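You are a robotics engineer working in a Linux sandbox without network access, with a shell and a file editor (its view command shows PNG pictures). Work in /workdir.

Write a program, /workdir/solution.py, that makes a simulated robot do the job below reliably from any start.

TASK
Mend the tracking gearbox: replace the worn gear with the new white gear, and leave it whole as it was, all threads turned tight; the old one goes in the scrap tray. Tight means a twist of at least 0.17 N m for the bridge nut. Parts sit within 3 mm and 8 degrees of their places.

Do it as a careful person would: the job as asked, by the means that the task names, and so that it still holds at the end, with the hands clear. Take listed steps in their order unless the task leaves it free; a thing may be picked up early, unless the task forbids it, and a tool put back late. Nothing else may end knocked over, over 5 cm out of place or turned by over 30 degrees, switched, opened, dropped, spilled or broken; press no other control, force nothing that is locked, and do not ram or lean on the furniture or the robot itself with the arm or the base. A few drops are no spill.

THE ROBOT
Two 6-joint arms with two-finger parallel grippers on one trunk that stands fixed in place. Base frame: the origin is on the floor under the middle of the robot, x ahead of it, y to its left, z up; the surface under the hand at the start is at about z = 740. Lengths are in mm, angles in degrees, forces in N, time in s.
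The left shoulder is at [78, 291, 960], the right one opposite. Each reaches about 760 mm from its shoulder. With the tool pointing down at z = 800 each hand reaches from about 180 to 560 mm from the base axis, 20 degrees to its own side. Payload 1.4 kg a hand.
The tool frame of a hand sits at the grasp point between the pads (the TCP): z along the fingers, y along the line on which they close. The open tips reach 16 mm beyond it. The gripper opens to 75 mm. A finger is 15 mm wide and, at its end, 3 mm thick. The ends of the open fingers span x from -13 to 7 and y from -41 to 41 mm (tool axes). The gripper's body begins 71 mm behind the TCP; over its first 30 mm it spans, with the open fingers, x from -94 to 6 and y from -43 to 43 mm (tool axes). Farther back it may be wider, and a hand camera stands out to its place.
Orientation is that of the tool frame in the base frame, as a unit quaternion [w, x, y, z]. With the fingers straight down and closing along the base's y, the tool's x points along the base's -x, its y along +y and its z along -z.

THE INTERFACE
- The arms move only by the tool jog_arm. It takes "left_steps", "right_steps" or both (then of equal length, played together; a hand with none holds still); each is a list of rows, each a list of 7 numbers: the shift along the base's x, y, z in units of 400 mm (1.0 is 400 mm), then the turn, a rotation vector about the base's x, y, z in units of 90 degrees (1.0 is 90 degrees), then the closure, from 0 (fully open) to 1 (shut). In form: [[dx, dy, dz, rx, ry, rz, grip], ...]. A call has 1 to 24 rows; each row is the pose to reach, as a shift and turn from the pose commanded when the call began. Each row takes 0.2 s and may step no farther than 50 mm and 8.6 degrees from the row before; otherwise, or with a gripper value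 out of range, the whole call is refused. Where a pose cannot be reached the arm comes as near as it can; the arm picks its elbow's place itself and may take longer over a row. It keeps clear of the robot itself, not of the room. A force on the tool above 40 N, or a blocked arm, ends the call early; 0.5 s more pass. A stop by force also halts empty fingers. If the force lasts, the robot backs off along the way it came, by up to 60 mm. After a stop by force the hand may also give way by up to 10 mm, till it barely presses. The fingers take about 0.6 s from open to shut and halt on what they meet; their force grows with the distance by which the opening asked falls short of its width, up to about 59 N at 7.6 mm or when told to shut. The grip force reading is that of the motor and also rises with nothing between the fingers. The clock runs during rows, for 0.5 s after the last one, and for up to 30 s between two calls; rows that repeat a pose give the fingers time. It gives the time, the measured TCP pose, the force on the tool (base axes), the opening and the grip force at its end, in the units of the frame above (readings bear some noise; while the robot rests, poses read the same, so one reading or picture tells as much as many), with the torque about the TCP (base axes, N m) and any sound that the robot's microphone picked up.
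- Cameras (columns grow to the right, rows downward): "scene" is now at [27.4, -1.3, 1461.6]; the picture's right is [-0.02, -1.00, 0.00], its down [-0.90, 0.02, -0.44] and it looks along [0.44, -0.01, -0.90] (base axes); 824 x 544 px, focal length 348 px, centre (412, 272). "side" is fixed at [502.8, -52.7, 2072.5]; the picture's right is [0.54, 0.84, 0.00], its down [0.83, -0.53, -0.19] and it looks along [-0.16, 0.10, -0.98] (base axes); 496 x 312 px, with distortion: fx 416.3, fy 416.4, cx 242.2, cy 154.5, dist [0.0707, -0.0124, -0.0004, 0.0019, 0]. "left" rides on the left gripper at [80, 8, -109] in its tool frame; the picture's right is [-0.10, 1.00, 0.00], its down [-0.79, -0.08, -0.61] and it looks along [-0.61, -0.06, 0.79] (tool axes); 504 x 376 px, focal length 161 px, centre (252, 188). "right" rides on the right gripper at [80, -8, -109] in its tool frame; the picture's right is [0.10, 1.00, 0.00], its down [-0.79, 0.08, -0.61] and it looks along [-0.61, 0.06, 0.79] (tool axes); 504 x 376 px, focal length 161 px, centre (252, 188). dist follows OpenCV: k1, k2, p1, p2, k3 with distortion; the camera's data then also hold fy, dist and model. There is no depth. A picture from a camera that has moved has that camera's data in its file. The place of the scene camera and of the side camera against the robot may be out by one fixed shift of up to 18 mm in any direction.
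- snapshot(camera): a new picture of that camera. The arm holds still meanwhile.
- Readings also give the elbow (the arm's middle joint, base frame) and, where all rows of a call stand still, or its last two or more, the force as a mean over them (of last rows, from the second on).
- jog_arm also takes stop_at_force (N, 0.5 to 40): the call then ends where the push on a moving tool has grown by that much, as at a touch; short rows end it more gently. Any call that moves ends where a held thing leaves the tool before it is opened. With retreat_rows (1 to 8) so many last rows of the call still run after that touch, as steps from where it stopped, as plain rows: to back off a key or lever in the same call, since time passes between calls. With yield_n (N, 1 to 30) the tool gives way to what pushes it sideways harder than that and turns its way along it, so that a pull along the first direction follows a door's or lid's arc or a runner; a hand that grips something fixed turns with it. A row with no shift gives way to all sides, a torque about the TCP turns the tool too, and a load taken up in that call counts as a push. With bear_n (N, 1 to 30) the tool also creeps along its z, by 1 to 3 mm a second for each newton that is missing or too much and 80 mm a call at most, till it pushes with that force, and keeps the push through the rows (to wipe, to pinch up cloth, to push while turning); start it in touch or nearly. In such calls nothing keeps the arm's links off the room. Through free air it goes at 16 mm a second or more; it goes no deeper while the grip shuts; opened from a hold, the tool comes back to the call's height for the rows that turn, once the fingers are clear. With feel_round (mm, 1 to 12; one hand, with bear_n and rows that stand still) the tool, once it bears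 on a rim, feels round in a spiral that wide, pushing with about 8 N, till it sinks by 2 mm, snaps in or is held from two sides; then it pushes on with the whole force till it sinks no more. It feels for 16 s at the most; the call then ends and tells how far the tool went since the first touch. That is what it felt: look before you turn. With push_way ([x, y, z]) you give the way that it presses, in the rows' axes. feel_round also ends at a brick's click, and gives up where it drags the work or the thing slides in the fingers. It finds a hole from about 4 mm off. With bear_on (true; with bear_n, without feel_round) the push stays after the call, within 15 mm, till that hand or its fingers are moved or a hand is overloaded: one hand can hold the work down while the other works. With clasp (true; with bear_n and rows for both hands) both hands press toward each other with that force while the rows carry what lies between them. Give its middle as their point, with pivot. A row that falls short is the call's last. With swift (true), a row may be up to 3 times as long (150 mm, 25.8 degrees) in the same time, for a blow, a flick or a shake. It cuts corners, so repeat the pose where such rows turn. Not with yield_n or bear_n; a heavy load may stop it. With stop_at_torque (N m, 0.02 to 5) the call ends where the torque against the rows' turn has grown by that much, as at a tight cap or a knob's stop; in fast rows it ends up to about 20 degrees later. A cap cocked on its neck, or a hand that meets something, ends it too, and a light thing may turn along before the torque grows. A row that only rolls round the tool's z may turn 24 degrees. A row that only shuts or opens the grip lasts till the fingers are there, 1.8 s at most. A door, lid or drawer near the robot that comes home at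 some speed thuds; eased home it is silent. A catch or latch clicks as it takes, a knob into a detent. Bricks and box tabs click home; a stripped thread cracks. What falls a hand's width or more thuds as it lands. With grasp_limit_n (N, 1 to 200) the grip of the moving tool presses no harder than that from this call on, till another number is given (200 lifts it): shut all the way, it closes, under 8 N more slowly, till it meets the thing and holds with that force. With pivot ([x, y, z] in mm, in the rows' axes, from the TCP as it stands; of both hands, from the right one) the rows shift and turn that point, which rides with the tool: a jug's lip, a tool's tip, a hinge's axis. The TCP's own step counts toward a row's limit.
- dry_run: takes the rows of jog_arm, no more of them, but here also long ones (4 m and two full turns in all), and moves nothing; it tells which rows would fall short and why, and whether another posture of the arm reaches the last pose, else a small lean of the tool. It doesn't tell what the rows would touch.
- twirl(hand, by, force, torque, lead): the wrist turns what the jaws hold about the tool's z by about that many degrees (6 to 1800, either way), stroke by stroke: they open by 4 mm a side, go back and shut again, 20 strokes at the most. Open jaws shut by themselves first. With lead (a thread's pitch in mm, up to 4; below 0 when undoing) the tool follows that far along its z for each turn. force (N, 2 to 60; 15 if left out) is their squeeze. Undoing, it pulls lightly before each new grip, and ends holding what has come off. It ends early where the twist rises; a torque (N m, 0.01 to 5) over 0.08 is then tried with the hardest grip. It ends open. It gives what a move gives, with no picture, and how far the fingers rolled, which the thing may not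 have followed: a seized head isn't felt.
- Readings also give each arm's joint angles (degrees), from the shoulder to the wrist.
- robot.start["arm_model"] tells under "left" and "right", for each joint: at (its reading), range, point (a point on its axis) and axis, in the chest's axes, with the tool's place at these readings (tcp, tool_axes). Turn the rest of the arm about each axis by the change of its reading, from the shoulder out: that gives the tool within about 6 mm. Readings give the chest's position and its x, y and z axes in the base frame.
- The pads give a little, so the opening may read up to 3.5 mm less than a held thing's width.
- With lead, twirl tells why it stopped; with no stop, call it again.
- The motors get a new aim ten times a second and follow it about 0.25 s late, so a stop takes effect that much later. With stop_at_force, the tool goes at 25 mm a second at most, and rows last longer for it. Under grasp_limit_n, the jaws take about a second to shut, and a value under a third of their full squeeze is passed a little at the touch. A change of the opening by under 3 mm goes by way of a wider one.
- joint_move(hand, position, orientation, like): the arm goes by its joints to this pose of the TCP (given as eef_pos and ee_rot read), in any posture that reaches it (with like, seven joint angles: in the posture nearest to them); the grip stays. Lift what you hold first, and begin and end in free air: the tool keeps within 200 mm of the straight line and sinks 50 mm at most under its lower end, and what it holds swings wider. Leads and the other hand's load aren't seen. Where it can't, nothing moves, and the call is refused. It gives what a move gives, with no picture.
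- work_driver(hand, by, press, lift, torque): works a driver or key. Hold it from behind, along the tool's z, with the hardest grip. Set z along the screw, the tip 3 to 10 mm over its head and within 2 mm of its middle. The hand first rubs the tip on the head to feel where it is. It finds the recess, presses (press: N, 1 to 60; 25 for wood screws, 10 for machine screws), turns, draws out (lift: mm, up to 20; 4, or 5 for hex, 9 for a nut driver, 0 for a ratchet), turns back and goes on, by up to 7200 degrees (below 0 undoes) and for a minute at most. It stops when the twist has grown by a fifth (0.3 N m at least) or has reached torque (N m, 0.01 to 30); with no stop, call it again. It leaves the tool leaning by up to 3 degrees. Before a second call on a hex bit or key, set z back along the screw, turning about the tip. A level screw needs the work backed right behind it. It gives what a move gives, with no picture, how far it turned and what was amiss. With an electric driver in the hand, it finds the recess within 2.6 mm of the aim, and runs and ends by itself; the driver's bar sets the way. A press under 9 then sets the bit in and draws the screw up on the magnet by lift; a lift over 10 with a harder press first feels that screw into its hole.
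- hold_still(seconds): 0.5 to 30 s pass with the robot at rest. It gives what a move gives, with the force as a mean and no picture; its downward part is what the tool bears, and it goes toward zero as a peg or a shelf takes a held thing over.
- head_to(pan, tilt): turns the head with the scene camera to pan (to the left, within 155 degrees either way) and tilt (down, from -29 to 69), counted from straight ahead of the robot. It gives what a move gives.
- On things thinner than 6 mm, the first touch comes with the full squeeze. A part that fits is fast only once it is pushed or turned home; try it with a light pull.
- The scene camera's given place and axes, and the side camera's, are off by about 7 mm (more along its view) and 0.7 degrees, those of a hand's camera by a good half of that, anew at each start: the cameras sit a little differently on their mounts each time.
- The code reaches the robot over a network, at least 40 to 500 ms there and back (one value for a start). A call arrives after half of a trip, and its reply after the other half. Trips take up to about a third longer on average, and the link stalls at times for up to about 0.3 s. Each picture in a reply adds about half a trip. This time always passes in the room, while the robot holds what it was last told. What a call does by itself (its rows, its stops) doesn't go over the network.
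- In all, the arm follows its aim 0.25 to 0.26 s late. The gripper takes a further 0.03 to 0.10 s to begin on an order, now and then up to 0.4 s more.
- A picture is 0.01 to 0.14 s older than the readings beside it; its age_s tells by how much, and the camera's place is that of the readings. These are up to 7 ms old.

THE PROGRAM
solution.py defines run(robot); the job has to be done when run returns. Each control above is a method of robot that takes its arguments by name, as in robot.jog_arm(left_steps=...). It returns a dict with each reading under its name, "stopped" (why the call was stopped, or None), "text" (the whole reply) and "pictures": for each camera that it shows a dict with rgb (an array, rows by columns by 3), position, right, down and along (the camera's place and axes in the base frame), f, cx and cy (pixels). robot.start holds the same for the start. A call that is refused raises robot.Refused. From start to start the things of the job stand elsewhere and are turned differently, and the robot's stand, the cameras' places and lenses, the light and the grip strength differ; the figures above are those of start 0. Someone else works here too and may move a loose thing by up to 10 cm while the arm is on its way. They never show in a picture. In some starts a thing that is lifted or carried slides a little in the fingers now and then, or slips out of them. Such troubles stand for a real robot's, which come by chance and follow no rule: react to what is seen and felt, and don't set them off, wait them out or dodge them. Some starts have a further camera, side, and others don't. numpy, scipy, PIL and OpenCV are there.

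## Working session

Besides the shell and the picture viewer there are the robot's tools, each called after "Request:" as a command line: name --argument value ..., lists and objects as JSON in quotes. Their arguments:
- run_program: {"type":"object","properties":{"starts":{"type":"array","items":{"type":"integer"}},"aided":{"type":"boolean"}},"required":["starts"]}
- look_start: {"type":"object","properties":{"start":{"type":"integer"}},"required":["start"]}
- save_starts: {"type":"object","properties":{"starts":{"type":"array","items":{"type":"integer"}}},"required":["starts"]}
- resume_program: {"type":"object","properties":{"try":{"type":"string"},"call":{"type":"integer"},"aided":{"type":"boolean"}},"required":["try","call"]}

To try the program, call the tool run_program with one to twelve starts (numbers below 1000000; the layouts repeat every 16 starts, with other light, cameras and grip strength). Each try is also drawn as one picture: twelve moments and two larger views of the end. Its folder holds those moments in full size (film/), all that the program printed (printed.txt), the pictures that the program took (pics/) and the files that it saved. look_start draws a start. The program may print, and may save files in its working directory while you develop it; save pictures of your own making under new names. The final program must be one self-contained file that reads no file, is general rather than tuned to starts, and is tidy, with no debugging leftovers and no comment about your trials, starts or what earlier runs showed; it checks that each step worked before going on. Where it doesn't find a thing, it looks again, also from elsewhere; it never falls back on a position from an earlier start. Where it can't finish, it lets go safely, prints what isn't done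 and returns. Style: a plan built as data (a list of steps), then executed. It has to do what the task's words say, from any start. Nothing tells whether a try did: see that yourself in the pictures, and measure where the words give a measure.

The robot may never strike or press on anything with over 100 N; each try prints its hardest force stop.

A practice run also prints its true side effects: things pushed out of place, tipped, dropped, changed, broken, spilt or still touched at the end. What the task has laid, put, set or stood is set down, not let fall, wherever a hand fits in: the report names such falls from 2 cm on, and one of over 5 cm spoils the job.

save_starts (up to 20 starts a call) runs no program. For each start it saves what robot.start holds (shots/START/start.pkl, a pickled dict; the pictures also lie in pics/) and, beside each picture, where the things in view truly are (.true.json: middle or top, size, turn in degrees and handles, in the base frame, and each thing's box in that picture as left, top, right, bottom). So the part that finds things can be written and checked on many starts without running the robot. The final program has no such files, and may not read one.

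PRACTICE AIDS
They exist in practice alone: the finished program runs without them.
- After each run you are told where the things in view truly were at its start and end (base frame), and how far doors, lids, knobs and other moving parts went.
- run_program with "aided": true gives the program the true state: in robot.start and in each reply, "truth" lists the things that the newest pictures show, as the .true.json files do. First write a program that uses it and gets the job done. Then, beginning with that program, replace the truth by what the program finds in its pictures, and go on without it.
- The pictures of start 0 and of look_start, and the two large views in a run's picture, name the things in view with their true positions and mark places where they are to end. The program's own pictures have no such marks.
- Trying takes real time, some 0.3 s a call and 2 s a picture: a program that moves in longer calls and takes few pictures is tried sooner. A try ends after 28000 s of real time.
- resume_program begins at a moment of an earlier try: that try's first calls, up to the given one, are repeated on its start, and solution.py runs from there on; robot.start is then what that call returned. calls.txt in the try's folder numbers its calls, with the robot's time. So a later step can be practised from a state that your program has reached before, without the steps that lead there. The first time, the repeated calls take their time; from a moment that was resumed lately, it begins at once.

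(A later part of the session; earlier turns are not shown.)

```bash
cd /workdir/runs; for s in 155:723 163:808; do n=${s#*:}; s=${s%:*}; echo == $s; awk -v n=$n '($1+0>=n-45 && $1+0<=n+1) || ($1=="TROUBLE" && $2==n)' 023_start$s/trace.txt | cut -c1-215 | sed 's/| chassis moved/|/'; done
```

```text
== 155
  685 true  88 0.81  [  5.3 -13.6  -0.4   0.6   0.4   1.8] R gap 37.4 Fz 2 Mz -0.03 | [2. 1. 0.] yaw -1 tilt 0
  685 confirm right nut True 0.99 R gap 37.4 Fz 2 Mz -0.03 | true [-108 -201    7] yaw -53 tilt 0 err [ 2.5 -8.9  0.4] mytilt 0.0
  685 reach right nut [ -0.7  -0.4 -37.5  -0.3   0.1  -0.6] R gap 37.4 Fz 2 Mz -0.03 | true [-108 -201    7] yaw -53 tilt 0 err [ 2.5 -8.9  0.4] mytilt 0.0
  689 home [ 0.1 -0.4  0.4 -0.   0.1  0. ]
  690 true  0 0.0  [ 0. -0.  0. -0. -0. -0.] R gap 37.4 Fz 2 Mz 0.07 | [2. 1. 0.] yaw -1 tilt 0
  690 confirm right nut True 0.97 R gap 37.4 Fz 2 Mz 0.07 | true [-108 -201    7] yaw -53 tilt 0 err [ 2.3 -9.2  0.4] mytilt 0.0
  690 reach right nut [-0.3  0.  -0.5  0.  -0.1 -0. ] R gap 37.4 Fz 2 Mz 0.07 | true [-108 -201    7] yaw -53 tilt 0 err [ 2.3 -9.2  0.4] mytilt 0.0
  695 hold right nut 0.97 [ 0.   0.  -0.1 -0.  -0.   0. ] 0.97 [ 0.8 -0.  -1.1 -0.   0.1  0. ] R gap 23.3 Fz -2 Mz -0.02 | true [-109 -201  125] yaw -54 tilt 0 err [ 2.6 -8.5  0.7] mytilt 0.3
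  695 true  299 0.91  [ 0.1  3.2 -0.6  0.1  0.  -0.1] R gap 23.3 Fz -2 Mz -0.02 | [2. 1. 0.] yaw -1 tilt 0
  698 hold right nut 0.92 [ 0.  0. -0. -0. -0.  0.] 0.95 [ 1.1  0.  -1.4  0.   0.9  0. ] R gap 23.3 Fz 1 Mz -0.04 | true [   1 -101  116] yaw -33 tilt 1 err [ 1.4 -4.3  0.3] mytilt 0.5
  698 true  349 0.87  [-0.5  4.6  0.8 -0.3 -0.1 -0.4] R gap 23.3 Fz 1 Mz -0.04 | [2. 1. 0.] yaw -1 tilt 0
  701 hold right nut 1.0 [ 0.  0. -0.  0.  0. -0.] 1.0 [ 0.8 -0.  -1.   0.   0.9 -0. ] R gap 23.3 Fz 0 Mz -0.03 | true [  -3 -103   97] yaw -32 tilt 1 err [ 1.8 -1.6  1.3] mytilt 0.6
  701 true  380 0.95  [-0.8  2.1  0.1 -0.3  0.1  0.1] R gap 23.3 Fz 0 Mz -0.03 | [2. 1. 0.] yaw -1 tilt 0
  703 home [-0.4 -0.8 -9.6 -0.1  0.5 -0.2]
  705 home [-0.9 -0.1  3.8  0.2  0.1 -0. ]
  708 home [ 0.5 -0.2  1.9 -0.  -0.2  0.1]
  710 home [-0.4  0.1  2.2  0.1 -0.1  0.1]
  713 home [ 0.3  0.1 -0.9 -0.  -0.   0. ]
  713 aimed right nut R gap 23.3 Fz 0 Mz 0.00 | true [   0 -104   99] yaw -32 tilt 1 err [ 0.3 -0.9  0.5] mytilt 0.0
  714 slide right nut 6.0 12.6 [ 0.8  0.4  6.6  0.1 -0.2 -0. ] lead 0 R gap 23.3 Fz 4 Mz 0.03 | true [   1 -103   98] yaw -32 tilt 1 err [ 0.1 -1.5 -1. ] mytilt 0.2
  716 slide right nut 6.0 12.35 [ 1.   2.2  6.3  0.1 -0.5  0.2] lead 0 R gap 23.3 Fz 1 Mz 0.03 | true [   2 -103   98] yaw -32 tilt 1 err [-0.6  0.3 -1.3] mytilt 0.5
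  718 slide right nut 6.0 9.4 [ 5.6  4.1  3.3  0.7 -1.4  0.1] lead 0 R gap 23.3 Fz 2 Mz -0.02 | true [   7 -100   94] yaw -32 tilt 2 err [-0.8 -0.7 -0.2] mytilt 1.6
  719 slide right nut 3.0 8.99 [ 5.7  3.1  5.8  0.9 -1.5 -0. ] lead 0 R gap 23.3 Fz 0 Mz -0.04 | true [   7 -100   94] yaw -32 tilt 3 err [-0.7 -1.7 -0.6] mytilt 1.8
  723 true  457 0.8  [ 0.7  0.1  0.9 -0.  -0.4  0.4] R gap 37.2 Fz -1 Mz 0.04 | [1. 0. 0.] yaw -1 tilt 0
  723 on pin right nut 0.0 [-0.  -0.   3.5 -0.   0.  -0. ] R gap 37.2 Fz -1 Mz 0.04 | true [ 127 -102    7] yaw -149 tilt 180 err [-127.    -3.    83.4] mytilt 0.0
TROUBLE 723 Trouble('the right nut is not on its pin')
== 163
  763 slide right nut 6.0 12.51 [ 1.6  2.9  6.3  0.8 -0.8  0.2] lead 0 R gap 23.0 Fz 2 Mz -0.01 | true [  5 -96  94] yaw -35 tilt 1 err [-4.  -4.9  2.9] mytilt 1.5
  765 slide right nut 6.0 12.72 [ 5.1  3.9  6.4  1.1 -1.4  0.1] lead 0 R gap 23.0 Fz 3 Mz -0.01 | true [  9 -94  94] yaw -35 tilt 2 err [-4.5 -5.9  3.1] mytilt 2.2
  766 slide right nut 22.0 16.24 [-1.5  0.2 -5.7 -0.3  0.3  0.1] lead 0 R gap 23.0 Fz -2 Mz 0.00 | true [  7 -95  96] yaw -35 tilt 1 err [-4.1 -4.7  4.6] mytilt 1.7
  769 hold right nut 0.52 [ 2.6  0.   0.3 -0.   0.1  0. ] 0.0 [ 2.3 -0.   0.2 -0.   3.5  0. ] R gap 23.0 Fz -0 Mz -0.07 | true [  5 -98  98] yaw -34 tilt 0 err [-3.9 -5.9  3.6] mytilt 0.4
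  769 true  398 0.88  [-0.6  0.7  0.2  0.  -0.   0.1] R gap 23.0 Fz -0 Mz -0.07 | [2. 1. 0.] yaw -1 tilt 0
  771 home [-0.5 -2.1 -0.4 -0.  -0.1  0. ]
  773 home [ 0.1 -0.9 -0.4 -0.3  0.4 -0.1]
  776 home [ 0.1  0.2 -3.6  0.1  0.1  0.2]
  778 home [ 0.2  0.1 -0.9 -0.1  0.  -0.1]
  778 aimed right nut R gap 23.0 Fz 1 Mz 0.09 | true [   8 -100   97] yaw -35 tilt 1 err [-6.1 -6.   2.5] mytilt 0.1
  779 slide right nut 6.0 11.43 [ 1.7  0.9  5.3  0.4 -0.6  0. ] lead 0 R gap 23.0 Fz 2 Mz 0.05 | true [ 10 -99  94] yaw -35 tilt 0 err [-6.4 -6.   1.8] mytilt 0.7
  781 slide right nut 6.0 11.5 [ 0.8  2.7  5.4  0.4 -0.7  0.1] lead 0 R gap 23.0 Fz 3 Mz -0.07 | true [  9 -98  94] yaw -35 tilt 0 err [-6.2 -5.2  1.9] mytilt 0.7
  783 slide right nut 6.0 11.55 [ 2.2  3.   5.5  0.4 -0.6 -0. ] lead 0 R gap 23.0 Fz 2 Mz -0.03 | true [ 10 -97  93] yaw -35 tilt 0 err [-5.9 -5.9  3. ] mytilt 0.7
  784 slide right nut 22.0 19.91 [-0.7  0.1 -2.  -0.3  0.4  0. ] lead 0 R gap 23.0 Fz -2 Mz -0.01 | true [  9 -97 100] yaw -35 tilt 0 err [-5.6 -5.8  4.3] mytilt 0.3
  787 hold right nut 0.59 [ 1.7  0.   0.2 -0.   0.1  0. ] 0.0 [ 1.5 -0.  -0.3 -0.   3.9  0. ] R gap 23.0 Fz -1 Mz 0.05 | true [  6 -99  97] yaw -35 tilt 1 err [-5.7 -5.7  4.5] mytilt 0.2
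  787 true  395 0.87  [ 0.4 -0.7 -0.1 -0.  -0.1 -0. ] R gap 23.0 Fz -1 Mz 0.05 | [2. 1. 0.] yaw -1 tilt 0
  789 home [-2.1 -0.7 -0.  -0.2  0.1 -0.3]
  792 home [-0.6  0.6  2.1 -0.  -0.2  0.4]
  795 home [0.5 0.7 0.1 0.3 0.1 0.1]
  797 home [-0.1 -0.6 -0.9 -0.2  0.1 -0.1]
  799 home [ 0.   0.1  1.8 -0.   0.1 -0.1]
  799 aimed right nut R gap 23.0 Fz 0 Mz 0.05 | true [  6 -95  99] yaw -35 tilt 1 err [-6.6 -7.7  3.2] mytilt 0.1
  800 slide right nut 6.0 11.56 [ 2.7  0.5  5.5  0.5 -0.8 -0.1] lead 0 R gap 23.0 Fz 2 Mz -0.02 | true [  8 -94  94] yaw -35 tilt 0 err [-5.8 -8.1  2. ] mytilt 0.8
  802 slide right nut 6.0 8.29 [ 1.4  3.5  2.2  0.5 -0.8  0.3] lead 0 R gap 23.0 Fz 0 Mz -0.08 | true [  7 -91  90] yaw -34 tilt 0 err [-6.  -8.1  2.7] mytilt 0.8
  803 slide right nut 3.0 4.61 [ 0.5  3.2  1.5  0.7 -0.5  0.3] lead 0 R gap 23.0 Fz 1 Mz -0.05 | true [  6 -91  87] yaw -34 tilt 0 err [-6.  -8.4  2. ] mytilt 0.8
  808 true  434 0.84  [-0.1 -0.1 -0.2 -0.1  0.  -0.1] R gap 37.1 Fz -1 Mz 0.01 | [2. 1. 0.] yaw -1 tilt 0
  808 on pin right nut 0.48 [-0.5  0.4  8.5 -0.   0.  -0. ] R gap 37.1 Fz -1 Mz 0.01 | true [  6 -91  84] yaw -34 tilt 0 err [ -6.  -14.    6.4] mytilt 0.0
TROUBLE 808 Trouble('the right nut is not on its pin')
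```

```bash
cd /workdir/runs; for s in 123:536 131:529 131:842; do n=${s#*:}; s=${s%:*}; echo == $s; awk -v n=$n '($1+0>=n-22 && $1+0<=n+1) || ($1=="TROUBLE" && $2==n)' 023_start$s/trace.txt | grep -v " true  " | cut -c1-195 ; done
```

```text
== 123
  514 home [-1.9  0.8 -1.8  0.1  0.2 -0.2]
  516 home [ 0.9  0.4 -1.6  0.3  0.1  0.3]
  518 home [-1.1 -0.1 -2.6  0.3  0.1 -0.2]
  520 home [ 0.  -1.6  1.5 -0.1 -0.4 -0.1]
  523 home [-1.  -1.2 -1.6 -0.2  0.3 -0.1]
  523 aimed plate L gap 23.0 Fz -2 Mz -0.04 | true [-1 -3 94] yaw -90 tilt 1 err [-0.1  1.7  0.5] mytilt 0.4
  524 slide plate 12.0 19.38 [ 0.5  0.9  7.4 -0.  -0.1  0. ] lead 0 L gap 23.0 Fz 4 Mz -0.01 | true [-1 -3 93] yaw -90 tilt 0 err [0.4 2.6 0.4] mytilt 0.3
  526 slide plate 12.0 19.58 [ 1.8 -0.2  7.6 -0.1 -0.4  0.1] lead 0 L gap 23.0 Fz 4 Mz 0.02 | true [ 1 -4 93] yaw -90 tilt 0 err [-0.2  2.6  0.6] mytilt 0.3
  528 slide plate 12.0 19.72 [ 3.   1.8  7.7 -0.2 -0.4  0.2] lead 0 L gap 23.0 Fz 3 Mz -0.04 | true [ 3 -1 93] yaw -90 tilt 0 err [-1.   1.5  0.7] mytilt 0.4
  529 slide plate 28.0 29.16 [ 1.9  1.2  1.2  0.  -0.1  0.1] lead 0 L gap 23.0 Fz -3 Mz 0.02 | true [  4  -1 103] yaw -90 tilt 0 err [-0.1  2.7  0.2] mytilt 0.4
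  532 hold plate 0.99 [-0.8 -0.  -0.1 -0.   0.4 -0. ] 0.99 [-1.  -0.   0.1 -0.   0.4 -0. ] L gap 23.0 Fz -0 Mz -0.02 | true [ 2  1 96] yaw -90 tilt 1 err [-0.7  1.   0.8] mytilt 0.2
  534 home [-0.9  0.7 -4.8  0.   0.4  0.2]
  536 home [ 1.5  1.   6.9 -0.2 -0.5 -0.3]
TROUBLE 536 Trouble('something is in the way of the left hand')
== 131
  509 home [-1.2 -0.4 -2.6 -0.   0.2 -0.2]
  512 home [ 1.4 -0.6  2.8 -0.1 -0.2  0.1]
  514 home [ 1.4  1.6 -2.3  0.1  0.1  0.1]
  514 aimed orange gear L gap 17.7 Fz 1 Mz -0.06 | true [  0 -49  85] yaw -87 tilt 1 err [ 1.3 -0.3  0.6] mytilt 0.2
  515 slide orange gear 18.0 25.45 [ 0.1  0.7  7.4 -0.2 -0.4 -0. ] lead 0 L gap 17.7 Fz 5 Mz 0.00 | true [  0 -49  85] yaw -87 tilt 1 err [1.5 0.3 0.4] mytilt 0.3
  517 slide orange gear 18.0 25.39 [ 1.7 -1.1  7.3 -0.5 -0.9  0.1] lead 0 L gap 17.7 Fz 4 Mz 0.06 | true [  2 -51  85] yaw -86 tilt 2 err [1.3 0.4 0.4] mytilt 0.9
  519 slide orange gear 18.0 25.18 [ 0.2 -0.5  7.1 -0.3 -0.5 -0. ] lead 0 L gap 17.7 Fz 5 Mz -0.04 | true [  1 -49  85] yaw -86 tilt 1 err [ 0.6 -0.9  0.2] mytilt 0.4
  520 slide orange gear 34.0 37.36 [ 1.1 -0.7  3.3 -0.2 -0.3  0. ] lead 0 L gap 17.7 Fz -3 Mz 0.01 | true [  2 -50  97] yaw -86 tilt 2 err [ 0.8 -0.6  0.4] mytilt 0.8
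  523 hold orange gear 0.86 [-0.1  0.1  0.3  0.   0.4 -0. ] 0.95 [ 0.3  0.1  0.5 -0.   3.7  0. ] L gap 17.7 Fz 1 Mz -0.04 | true [  1 -49  92] yaw -87 tilt 1 err [ 0.2 -0.8  0.4] mytilt 0.4
  527 home [-2.9  2.1 -2.6  0.3  0.5  0.1]
  529 home [ 2.2 -1.   6.7 -0.2 -0.6  0.1]
TROUBLE 529 Trouble('something is in the way of the left hand')
== 131
  820 home [ 0.6 -0.8 -0.5 -0.3 -0.1 -0.2]
  823 home [-0.  -0.2 -0.6  0.2 -0.2  0.1]
  823 aimed right nut L gap 23.4 Fz 0 Mz 0.00 | true [   0 -108   98] yaw -95 tilt 1 err [0.  2.8 1.8] mytilt 0.3
  824 slide right nut 6.0 15.31 [-0.2 -0.1  9.3 -0.4 -0.4 -0. ] lead 0 L gap 23.4 Fz 5 Mz -0.06 | true [   0 -108   98] yaw -95 tilt 1 err [-0.1  2.7  1.7] mytilt 0.7
  826 slide right nut 6.0 14.99 [ 2.5 -2.6  8.9 -0.5 -0.7  0.2] lead 0 L gap 23.4 Fz 5 Mz 0.00 | true [   2 -111   98] yaw -95 tilt 1 err [0.7 3.2 1.4] mytilt 1.0
  828 slide right nut 6.0 16.05 [ 2.2 -0.4 10.  -0.8 -0.8 -0. ] lead 0 L gap 23.2 Fz 1 Mz -0.02 | true [   2 -109   98] yaw -95 tilt 1 err [0.4 3.3 2.4] mytilt 1.2
  829 slide right nut 22.0 28.76 [ 2.7 -0.4  6.7 -0.3 -0.6  0.1] lead 0 L gap 23.2 Fz -3 Mz 0.01 | true [   5 -110  113] yaw -95 tilt 2 err [0.2 3.8 0.2] mytilt 1.8
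  831 slide right nut 22.0 16.35 [-1.2  1.3 -5.6  0.4  0.7 -0. ] lead 0 L gap 23.2 Fz -2 Mz -0.04 | true [   0 -108  100] yaw -95 tilt 0 err [1.  3.7 0.7] mytilt 0.4
  834 hold right nut 1.0 [-1.8  0.  -0.1 -0.   0.1  0. ] 1.0 [-1.6  0.  -0.4 -0.   1.3 -0. ] L gap 23.2 Fz -2 Mz 0.01 | true [   2 -109  109] yaw -95 tilt 1 err [1.2 3.1 0.8] mytilt 1.0
  836 home [-0.6  1.1 -4.1  0.2  0.6  0.1]
  838 home [-1.2  0.7 -1.6  0.2  0.1 -0.1]
  840 home [ 0.6 -0.2  2.9 -0.3 -0.2 -0. ]
  842 home [ 1.8 -0.7  6.1 -0.1 -0.4 -0.2]
TROUBLE 842 Trouble('something is in the way of the left hand')
```

```bash
cd /workdir; ls; ls dev dev/src; wc -l dev/src/*
```

```text
dev
pics
runs
shots
solution.py
start0
dev:
ba.py
base0.py
build.sh
exp
fing.py
fit003.pkl
fit003b.pkl
fit004.pkl
kin0.py
lag.py
lib.py
lint.py
looks.py
m012.pkl
mont.py
pm.py
qe.pkl
show.py
src
src_v1
src_v2
src_v3
src_v4
src_v5
src_v6
t1.py
t10.py
t11.py
t12.py
t13.py
t14.py
t15.py
t16.py
t17.py
t18.py
t19.py
t2.py
t20.py
t21.py
t22.py
t23.py
t24.py
t25.py
t26.py
t27.py
t28.py
t29.py
t3.py
t30.py
t31.py
t32.py
t33.py
t34.py
t35.py
t36.py
t37.py
t38.py
t39.py
t4.py
t40.py
t41.py
t42.py
t43.py
t44.py
t45.py
t46.py
t5.py
t6.py
t7.py
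t8.py
t9.py
vis0.py

dev/src:
a_geometry.py
b_models.py
c_vision.py
d_hand.py
e_bench.py
f_grips.py
g_job.py
z_dev.py
    99 dev/src/a_geometry.py
   246 dev/src/b_models.py
   361 dev/src/c_vision.py
   345 dev/src/d_hand.py
   376 dev/src/e_bench.py
   178 dev/src/f_grips.py
   451 dev/src/g_job.py
    90 dev/src/z_dev.py
  2146 total
```

```bash
cd /workdir/dev; cat src/g_job.py
```

```text
# ---------------------------------------------------------------- moving the parts

class Mover(Planner):
    """Picks parts up, sets them down and slides them onto their pins."""
    LIGHT, HEAVY = 4.5, 7.5  # N: the pull that a free part needs at most, and one that begins to lift the gearbox

    def holding_at(self, place, yaw):
        """The tool's pose that brings the held part to the place; a round part is spun to suit the yaw."""
        target, kind, axis = place @ inverse(self.hold), KINDS[self.held], place[:3, 2]
        if kind.solids[0].round:
            closing, wanted = target[:3, 1], self.grip.pose(place, kind, yaw)[:3, 1]
            spin = np.arctan2(axis @ np.cross(closing, wanted), closing @ wanted)
            target = twist(np.r_[0, 0, 0, spin * axis], place[:3, 3]) @ target
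        return target

    def height_over(self, place):
        """How high the held part's foot is over a place."""
        return self.place(self.held)[2, 3] - place[2, 3]

    def reach_for(self, name, grip, yaw):
        """Brings the open fingers round a part, looking on the way."""
        hand, kind, self.grip = grip.hand, KINDS[name], grip
        lever = kind.solids[0].b
        self.call_up(hand)
        hand.closure = 1 - (grip.width(kind) + SLACK) / hand.OPEN
        hand.travel(shift(z=36) @ grip.pose(self.place(name), kind, yaw), self.safe_height)
        for stage in range(4):
            view = self.look(name in self.seated)
            if name in self.lying and self.watch(name, view) > 15:
                raise Trouble(f"the {name} has been moved")
            target = grip.pose(self.place(name), kind, yaw)
            self.say("reach", name, difference(target, hand.tool))
            if not stage:
                hand.glide(target, 9)
            elif hand.miss(target, lever) < 1 + 0.6 * stage:
                return
            hand.home_in(target, lever, 1.2)
        raise Trouble(f"the fingers do not get round the {name}")

    def take_hold(self, name, grip):
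        """Notes that the shut fingers hold a part, which they have centred and squared."""
        self.check_grip(name)
        hold = inverse(self.hand.tool) @ self.place(name)
        hold[1, 3] = 0
        for axis in (2, 1) if grip.side else (2,):
            hold = moved(hold, np.r_[0, 0, 0, np.cross(hold[:3, axis], hold[:3, axis] * (1, 0, 1))])
        self.forget(name)
        self.held, self.hold, self.taken = name, hold, hold

    def grope(self, target, radius, phase):
        """Circles the held part round the target in a widening spiral, rocking it a little about its pin."""
        centre = (target @ self.hold)[:3, 3]
        rock = 0.3 / POSTS[0] if self.grip.side else 0.02
        radii, angles = np.r_[np.linspace(0.5, radius, 22), 0, 0], phase + np.arange(24) * 2 * np.pi / 7.3
        steps = radii[:, None] * np.c_[np.cos(angles), np.sin(angles), np.zeros((24, 3)), rock * np.sin(1.45 * angles)]
        self.hand.follow(self.hand.path(twist(step, centre) @ target for step in steps), touching=True)

    def slide(self, stages, most_lead=0):
        """Slides the held part straight along its pin, groping lightly where it sticks.

        Each stage is a height over the seat and how near it must come; tells whether it got through all.
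        A stretched arm trails far on its way up, so while the load stays light it is led on by up to most_lead.
        """
        hand, name, lead = self.hand, self.held, 0
        seated = shift(z=-self.height_over(self.seat(name))) @ hand.tool
        for height, slack in stages:
            gropes = 0
            while True:
                aim = shift(z=height + lead) @ seated
                hand.glide(aim, 4, touching=True)
                self.unsettle()
                self.check_grip(name)
                short = height - self.height_over(self.seat(name))
                self.say("slide", name, height, height - short, difference(hand.tool, aim), "lead", lead)
                if abs(short) < slack and hand.load < self.HEAVY:
                    break
                if short > 0 and hand.load < self.LIGHT and lead < most_lead:
                    lead += 4
                elif gropes < 2:
                    self.grope(shift(z=2.5 * np.sign(short) - short) @ aim, 2 + gropes, 2.4 * gropes)
                    gropes += 1
                else:
                    return False
        return True

    def draw_off(self):
        """Draws the held part up off its pin; one that sticks is eased back and left there."""
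        name, kind, start = self.held, KINDS[self.held], self.hand.tool
        foot, clear = self.height_over(self.seat(name)), kind.pin - kind.seat[2] + 9
        heights = np.linspace(foot, clear, int(abs(clear - foot) / 20) + 2)[1:]
        if not self.slide([(height, 6) for height in heights], 12):
            self.hand.glide(start, 4, touching=True)
            self.forget(name)
            raise Trouble(f"the {name} sticks on its pin")

    def lift(self):
        """Lifts the held part straight up, clear of everything."""
        self.hand.rise(self.safe_height, 6)
        self.look()

    def pick(self, name, grip):
        seated = name in self.seated
        self.reach_for(name, grip, self.yaw_for(name, grip, self.place(name)))
        self.hand.follow([0.0])
        self.take_hold(name, grip)
        if seated:
            self.draw_off()
        self.lift()

    def let_go(self):
        """Opens the fingers and draws them up."""
        hand = self.hand
        hand.follow([hand.joints, min(hand.gap + SLACK, hand.OPEN)], touching=True)
        self.held = None
        hand.rise(self.safe_height)

    def put_down(self, spot):
        """Sets the held part down on the spot, lets go, and checks that it lies there."""
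        hand, name = self.hand, self.held
        yaw = self.yaw_for(name, self.grip, spot)
        hand.travel(self.holding_at(shift(z=30) @ spot, yaw), self.safe_height)
        self.look()
        hand.glide(self.holding_at(shift(z=-2.5) @ spot, yaw), 6, touching=True)
        self.check_grip(name)
        self.say("down", name, self.height_over(spot))
        if self.height_over(spot) > 9:
            raise Trouble(f"something is in the way of the {name}")
        self.lying[name] = shift(z=-self.height_over(spot)) @ self.place(name)
        self.kept.pop(name, None)
        self.let_go()
        self.watch(name, self.look())

    def park(self):
        """Lays the held part on a free spot of the board."""
        self.put_down(self.choose_move(self.held, level(self.place(self.held)), self.grip)[1])

    def relay(self, name, goal=None):
        """Moves a part to a free spot; one that was turned up on the way has to be looked at afresh."""
        source = self.place(name)
        grip, spot = self.choose_move(name, source, goal=goal)
        self.say("relay", name, grip.hand.side, grip.lean, np.degrees(tilt(source)), np.degrees(tilt(spot)))
        self.pick(name, grip)
        self.put_down(spot)
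        if tilt(source) > np.radians(45):
            self.forget(name)

    def fetch(self, name, goal):
        """Picks a part up so that it can go to the goal; one that lies askew or awkwardly is laid elsewhere first."""
        for _ in range(5):
            place = self.locate(name)
            grips = self.choose_grips(name, [place, goal]) if tilt(place) < np.radians(6) else []
            if grips:
                return self.pick(name, grips[0][1])
            self.relay(name, goal)
        raise Trouble(f"no hand can take the {name} to its place")

    def lower_onto_pin(self):
        """Aims the held part over its pin and slides it down; each time it does not go on, aims a little aside."""
        hand, name, kind = self.hand, self.held, KINDS[self.held]
        yaw, top = self.yaw_for(name, self.grip, self.seat(name)), kind.pin - kind.seat[2]
        depths = np.linspace(top - 7, kind.lands - 3, int((top - kind.lands) / 18) + 2)
        stages = [(top - 7, 3.5)] + [(height, 6) for height in depths[1:]]
        hand.travel(self.holding_at(self.seat(name, top + 16), yaw), self.safe_height)
        self.look(True)
        for attempt in range(8):
            aside = shift(*np.sqrt(max(attempt - 1, 0)) * np.array([np.cos(2.4 * attempt), np.sin(2.4 * attempt)]))
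            hand.glide(aside @ self.holding_at(self.seat(name, top + 4), yaw), 4)
            self.look(True)
            hand.home_in(aside @ self.holding_at(self.seat(name, top + 3), yaw), kind.solids[0].b, 0.6)
            self.say("aimed", name)
            if self.slide(stages):
                return
            wrong = self.height_over(self.seat(name, top))
            if abs(wrong) < 6:  # it rests on the pin's top, which tells how it truly sits in the fingers
                self.hold = self.taken = inverse(hand.tool) @ shift(z=-wrong) @ self.place(name)
            self.draw_off()
        raise Trouble(f"the {name} does not go onto its pin")


class Turner(Mover):
    """Turns the nuts, stroke by stroke. A falling yaw screws a nut down."""
    TIGHT = 0.17  # N m
    MARGINS = (0.13, 0.04)  # added to that for the thread's friction and the noise: in full, and at the least
    OFF_PLATE = 5.2  # the fingertips keep this high over the plate, as their rubbing would feel like a tight nut

    def tips_over_plate(self, name, tool):
        return apply(tool, (7, 0, TIP))[2] - self.seat(name)[2, 3]

    def round_nut(self, name, height, yaw):
        """The tool's pose for turning a nut that stands at a height on its stud."""
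        target = self.grip.pose(self.seat(name, np.clip(height, 0, THREAD)), KINDS[name], yaw)
        return shift(z=max(0, self.OFF_PLATE - self.tips_over_plate(name, target))) @ target

    def yaw_on(self, name):
        """The tool's yaw, counted without a break across the whole stroke."""
        bearing = self.hand.bearing(self.seat(name))
        return bearing + (np.degrees(heading(self.hand.tool)) - bearing + 180) % 360 - 180

    def circle(self, name, to, pitch=0.0, press=0.0):
        """A joint path round a nut from the present yaw to another, following a thread of that pitch."""
        now = self.yaw_on(name)
        return self.hand.paced(self.hand.path(
            shift(z=-press * (yaw != now)) @ self.round_nut(name, self.seated[name] + pitch * (yaw - now) / 360, yaw)
            for yaw in np.linspace(now, to, int(abs(to - now) / 10) + 2)))

    def swing_to(self, name, to):
        """Opens the fingers and takes them round the nut to a yaw; the picture checks the count of its turns."""
        hand = self.hand
        hand.follow([hand.joints, KINDS[name].width + SLACK] + self.circle(name, to), swift=True)
        self.say("swung", name, "tips", self.tips_over_plate(name, hand.tool), difference(hand.tool, self.round_nut(name, self.seated[name], to)))
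        counted = np.clip(self.seated[name], 0, THREAD)
        seen = self.height_on_pin(self.look(True), name, counted, 0.7)
        if seen is not None and abs(seen - counted) > 2:
            self.seated[name] = np.clip(seen, 0, THREAD)

    def get_round(self, name):
        """Brings the open fingers round a nut; gives the swing that turns it."""
        self.call_up(self.choose_swing(name).grip.hand)
        swing = self.choose_swing(name)
        self.reach_for(name, swing.grip, swing.middle)
        return swing

    def stroke(self, name, to, press=0.0, **options):
        """Shuts the fingers on a nut and turns it to a yaw; tells whether nothing stopped it."""
        before, path = self.yaw_on(name), self.circle(name, to, PITCH, press)
        done = self.hand.follow([path[0], 0.0] + path[1:], touching=True, swift=True, **options)
        self.seated[name] += PITCH * (self.yaw_on(name) - before) / 360
        self.unsettle()
        self.say("stroke", name, self.seated[name], done, "tips", self.tips_over_plate(name, self.hand.tool))
        self.check_grip(name)
        return done

    def comes_off(self, name):
        """Pulls lightly on the gripped nut and keeps it if it follows; else goes back down."""
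        hand, before, height = self.hand, self.hand.tool, self.seated[name]
        self.take_hold(name, self.grip)
        hand.glide(shift(z=11) @ before, 4, touching=True)
        self.say("pull", name, hand.tool[2, 3] - before[2, 3])
        if hand.tool[2, 3] - before[2, 3] < 5 and hand.load < self.HEAVY:
            self.grope(shift(z=12) @ before, 3, 0)
            self.say("pull", name, hand.tool[2, 3] - before[2, 3], "groped")
        if hand.tool[2, 3] - before[2, 3] < 3 or hand.load > self.HEAVY:
            hand.glide(before, 4, touching=True)
            self.held, self.seated[name] = None, height
        return self.held is not None

    def tighten(self, name, swing):
        """Turns a nut on in small steps; tells whether it came to resist hard enough.

        The first steps, with the fingers open, measure the joints' friction and set the hand's height. Where the
        twist stays level for some steps, the fingers are slipping on the nut, and the least margin has to do.
        """
        hand, frictions, torques = self.hand, [], [0.0] * 3
        yaw, last, step = min(swing.high, swing.middle + 70), max(swing.low, swing.middle - 70), 4

        def torque_at(yaw, touching):
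            hand.follow(hand.path([self.round_nut(name, self.seated[name], yaw)]) * 6, touching)
            self.say("torque", name, yaw - swing.middle, self.yaw_on(name) - swing.middle, self.seated[name], "tips", self.tips_over_plate(name, hand.tool))
            return hand.torque
        self.swing_to(name, yaw)
        hand.landings = 0
        for count in range(6):
            yaw -= step
            frictions.append(torque_at(yaw, False))
            if count and abs(difference(self.round_nut(name, self.seated[name], yaw), hand.tool)[2]) < 1.8:
                break
        hand.follow([0.0])
        self.unsettle()
        while yaw - step >= last:
            yaw -= step
            torques.append(torque_at(yaw, True) - np.mean(frictions[-2:]))
            self.seated[name] -= PITCH * step / 360
            self.check_grip(name)
            if np.mean(torques[-2:]) > self.TIGHT + self.MARGINS[0] or min(torques[-4:]) > self.TIGHT + self.MARGINS[1]:
                return self.tips_over_plate(name, hand.tool) > 2
            step = 10 if torques[-1] < self.TIGHT / 2 else 4
        return False

    def goes_tight(self, name, swing):
        """Tightens a nut; if it resists sooner than the count of its turns says, it must do so in another grip too."""
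        return self.tighten(name, swing) and (
            self.seated[name] < 0.15 * PITCH or self.tighten(name, swing._replace(high=swing.middle + 10)))


# ---------------------------------------------------------------- the steps of the plan

class Job(Turner):
    """Each step goes on from whatever state an earlier attempt has left, and checks its result."""
    MOST_TURNS = THREAD / PITCH + 5

    def unscrew(self, name):
        """Undoes a nut and lifts it off its stud, in the same grip in which it comes free."""
        swing = self.get_round(name)
        self.swing_to(name, swing.high)
        for _ in range(int(self.MOST_TURNS * 360 / (swing.high - swing.low))):
            self.swing_to(name, swing.low)
            free_at = swing.low + 360 * (THREAD - self.seated[name]) / PITCH
            last = free_at < swing.low + 30
            self.stroke(name, min(swing.high, max(swing.middle, free_at + 55) if last else free_at - 20))
            if last and self.comes_off(name):
                self.draw_off()
                return self.lift()
        raise Trouble(f"the {name} does not come off")

    def take_off(self, name):
        """Lays a part of the gearbox flat on the board."""
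        self.locate(name)
        if name in self.seated and KINDS[name].lands:
            self.unscrew(name)
        if name == self.held:
            self.park()
        for _ in range(5):
            place = self.locate(name)
            if tilt(place) < np.radians(6) and abs(place[2, 3] - self.board[2, 3]) < 3:
                return
            self.relay(name)
        raise Trouble(f"the {name} does not come to lie flat on the board")

    def scrap(self, name):
        """Lays a part in the scrap tray."""
        def floor():
            return self.locate("tray") @ shift(z=TRAY[0].high)
        if name != self.held:
            if self.in_tray(self.locate(name)):
                return
            self.fetch(name, floor())
        hand = self.hand
        hand.travel(self.holding_at(shift(z=60) @ floor(), self.yaw_for(name, self.grip, floor())), self.safe_height)
        self.watch("tray", self.look())
        self.put_down(floor())
        if not self.in_tray(self.lying[name]):
            raise Trouble(f"the {name} does not lie in the tray")

    def check_scrap(self, name):
        """Sees that a part still lies in the scrap tray, and else lays it there again."""
        self.scrap(name)
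        view = self.peer_at(self.lying[name][:3, 3], 100)
        self.watch("tray", view)
        self.watch(name, view)

    def fit_on(self, name):
        """Puts a part on its pin and lets it go there."""
        kind = KINDS[name]
        if self.held:
            self.park()
        self.locate(name)
        if self.seated.get(name, np.inf) <= kind.lands:
            return
        self.fetch(name, self.seat(name))
        self.lower_onto_pin()
        self.seated[name] = kind.lands
        self.let_go()
        height = self.height_on_pin(self.look(True), name, kind.lands)
        if height is None:
            self.forget(name)
            raise Trouble(f"the {name} is not on its pin")
        if height > kind.lands + 2.5:
            self.seated[name] = height
            raise Trouble(f"the {name} has not gone home")

    def screw_down(self, name):
        """Runs a nut down its stud in long strokes, and turns it tight in small steps."""
        self.fit_on(name)
        swing = self.get_round(name)
        self.swing_to(name, swing.low)
        for _ in range(int(2 * self.MOST_TURNS * 360 / (swing.high - swing.low))):
            self.swing_to(name, swing.high)
            spare = 360 * (self.seated[name] / PITCH - 0.4)
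            free = spare > 20 and self.stroke(name, max(swing.low, swing.high - spare), 3.0, stop_at_torque=0.6)
            if not free and self.goes_tight(name, swing):
                break
        else:
            raise Trouble(f"the {name} does not go tight")
        self.swing_to(name, swing.middle)
        self.let_go()
        if self.seated[name] > 2:
            self.unscrew(name)
            raise Trouble(f"the {name} went on crooked")

    def withdraw(self):
        """Takes the working hand clear of the work; unless it holds a part, its fingers open first."""
        if self.hand:
            if not self.held:
                self.let_go()
            self.rest(self.hand)

    def recover(self):
        """After a step went wrong: frees the hand unless it holds a part, and looks at everything anew."""
        self.snags[self.grip] += 1
        if self.held:
            self.hand.follow([0.0])
            if not self.has_between_fingers(self.held):
                self.forget(self.held)
        self.withdraw()
        if self.board is not None:
            self.review()

    def carry_out(self, step, *things):
        """Tries a step a few times; gives what went wrong the last time, or None once it has worked."""
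        self.snags.clear()
        for attempt in range(8):
            try:
                if attempt:
                    self.recover()
                step(self, *things)
                return None
            except (Trouble, self.robot.Refused, np.linalg.LinAlgError) as error:
                trouble = error
                self.say("TROUBLE", None, error)
        return trouble

    def give_up(self):
        """Sets down what the hand holds and takes it clear."""
        if self.held:
            self.park()
        self.withdraw()


PLAN = [
    ("find the gearbox", Job.survey),
    ("choose where to lay the plate", Job.keep_spot, "plate"),
    ("undo the right nut and lay it aside", Job.take_off, "right nut"),
    ("undo the left nut and lay it aside", Job.take_off, "left nut"),
    ("take the plate off", Job.take_off, "plate"),
    ("take the orange gear off", Job.take_off, "orange gear"),
    ("take the blue gear off", Job.take_off, "blue gear"),
    ("put the worn gear in the scrap tray", Job.scrap, "worn gear"),
    ("fit the white gear", Job.fit_on, "white gear"),
    ("put the blue gear back", Job.fit_on, "blue gear"),
    ("put the orange gear back", Job.fit_on, "orange gear"),
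    ("put the plate back", Job.fit_on, "plate"),
    ("put the left nut on", Job.fit_on, "left nut"),
    ("screw the left nut tight", Job.screw_down, "left nut"),
    ("put the right nut on", Job.fit_on, "right nut"),
    ("screw the right nut tight", Job.screw_down, "right nut"),
    ("see that the worn gear is still in the tray", Job.check_scrap, "worn gear"),
    ("take the hands clear", Job.withdraw),
]


def run(robot):
    job = Job(robot)
    for number, (words, *step) in enumerate(PLAN):
        trouble = job.carry_out(*step)
        job.say("MARK", None, number, words)
        if trouble:
            job.carry_out(Job.give_up)
            print(f"Could not {words}: {trouble}.")
            print("Not done: " + "; ".join(later[0] for later in PLAN[number:]) + ".")
            return
    print("The gearbox is mended.")
```

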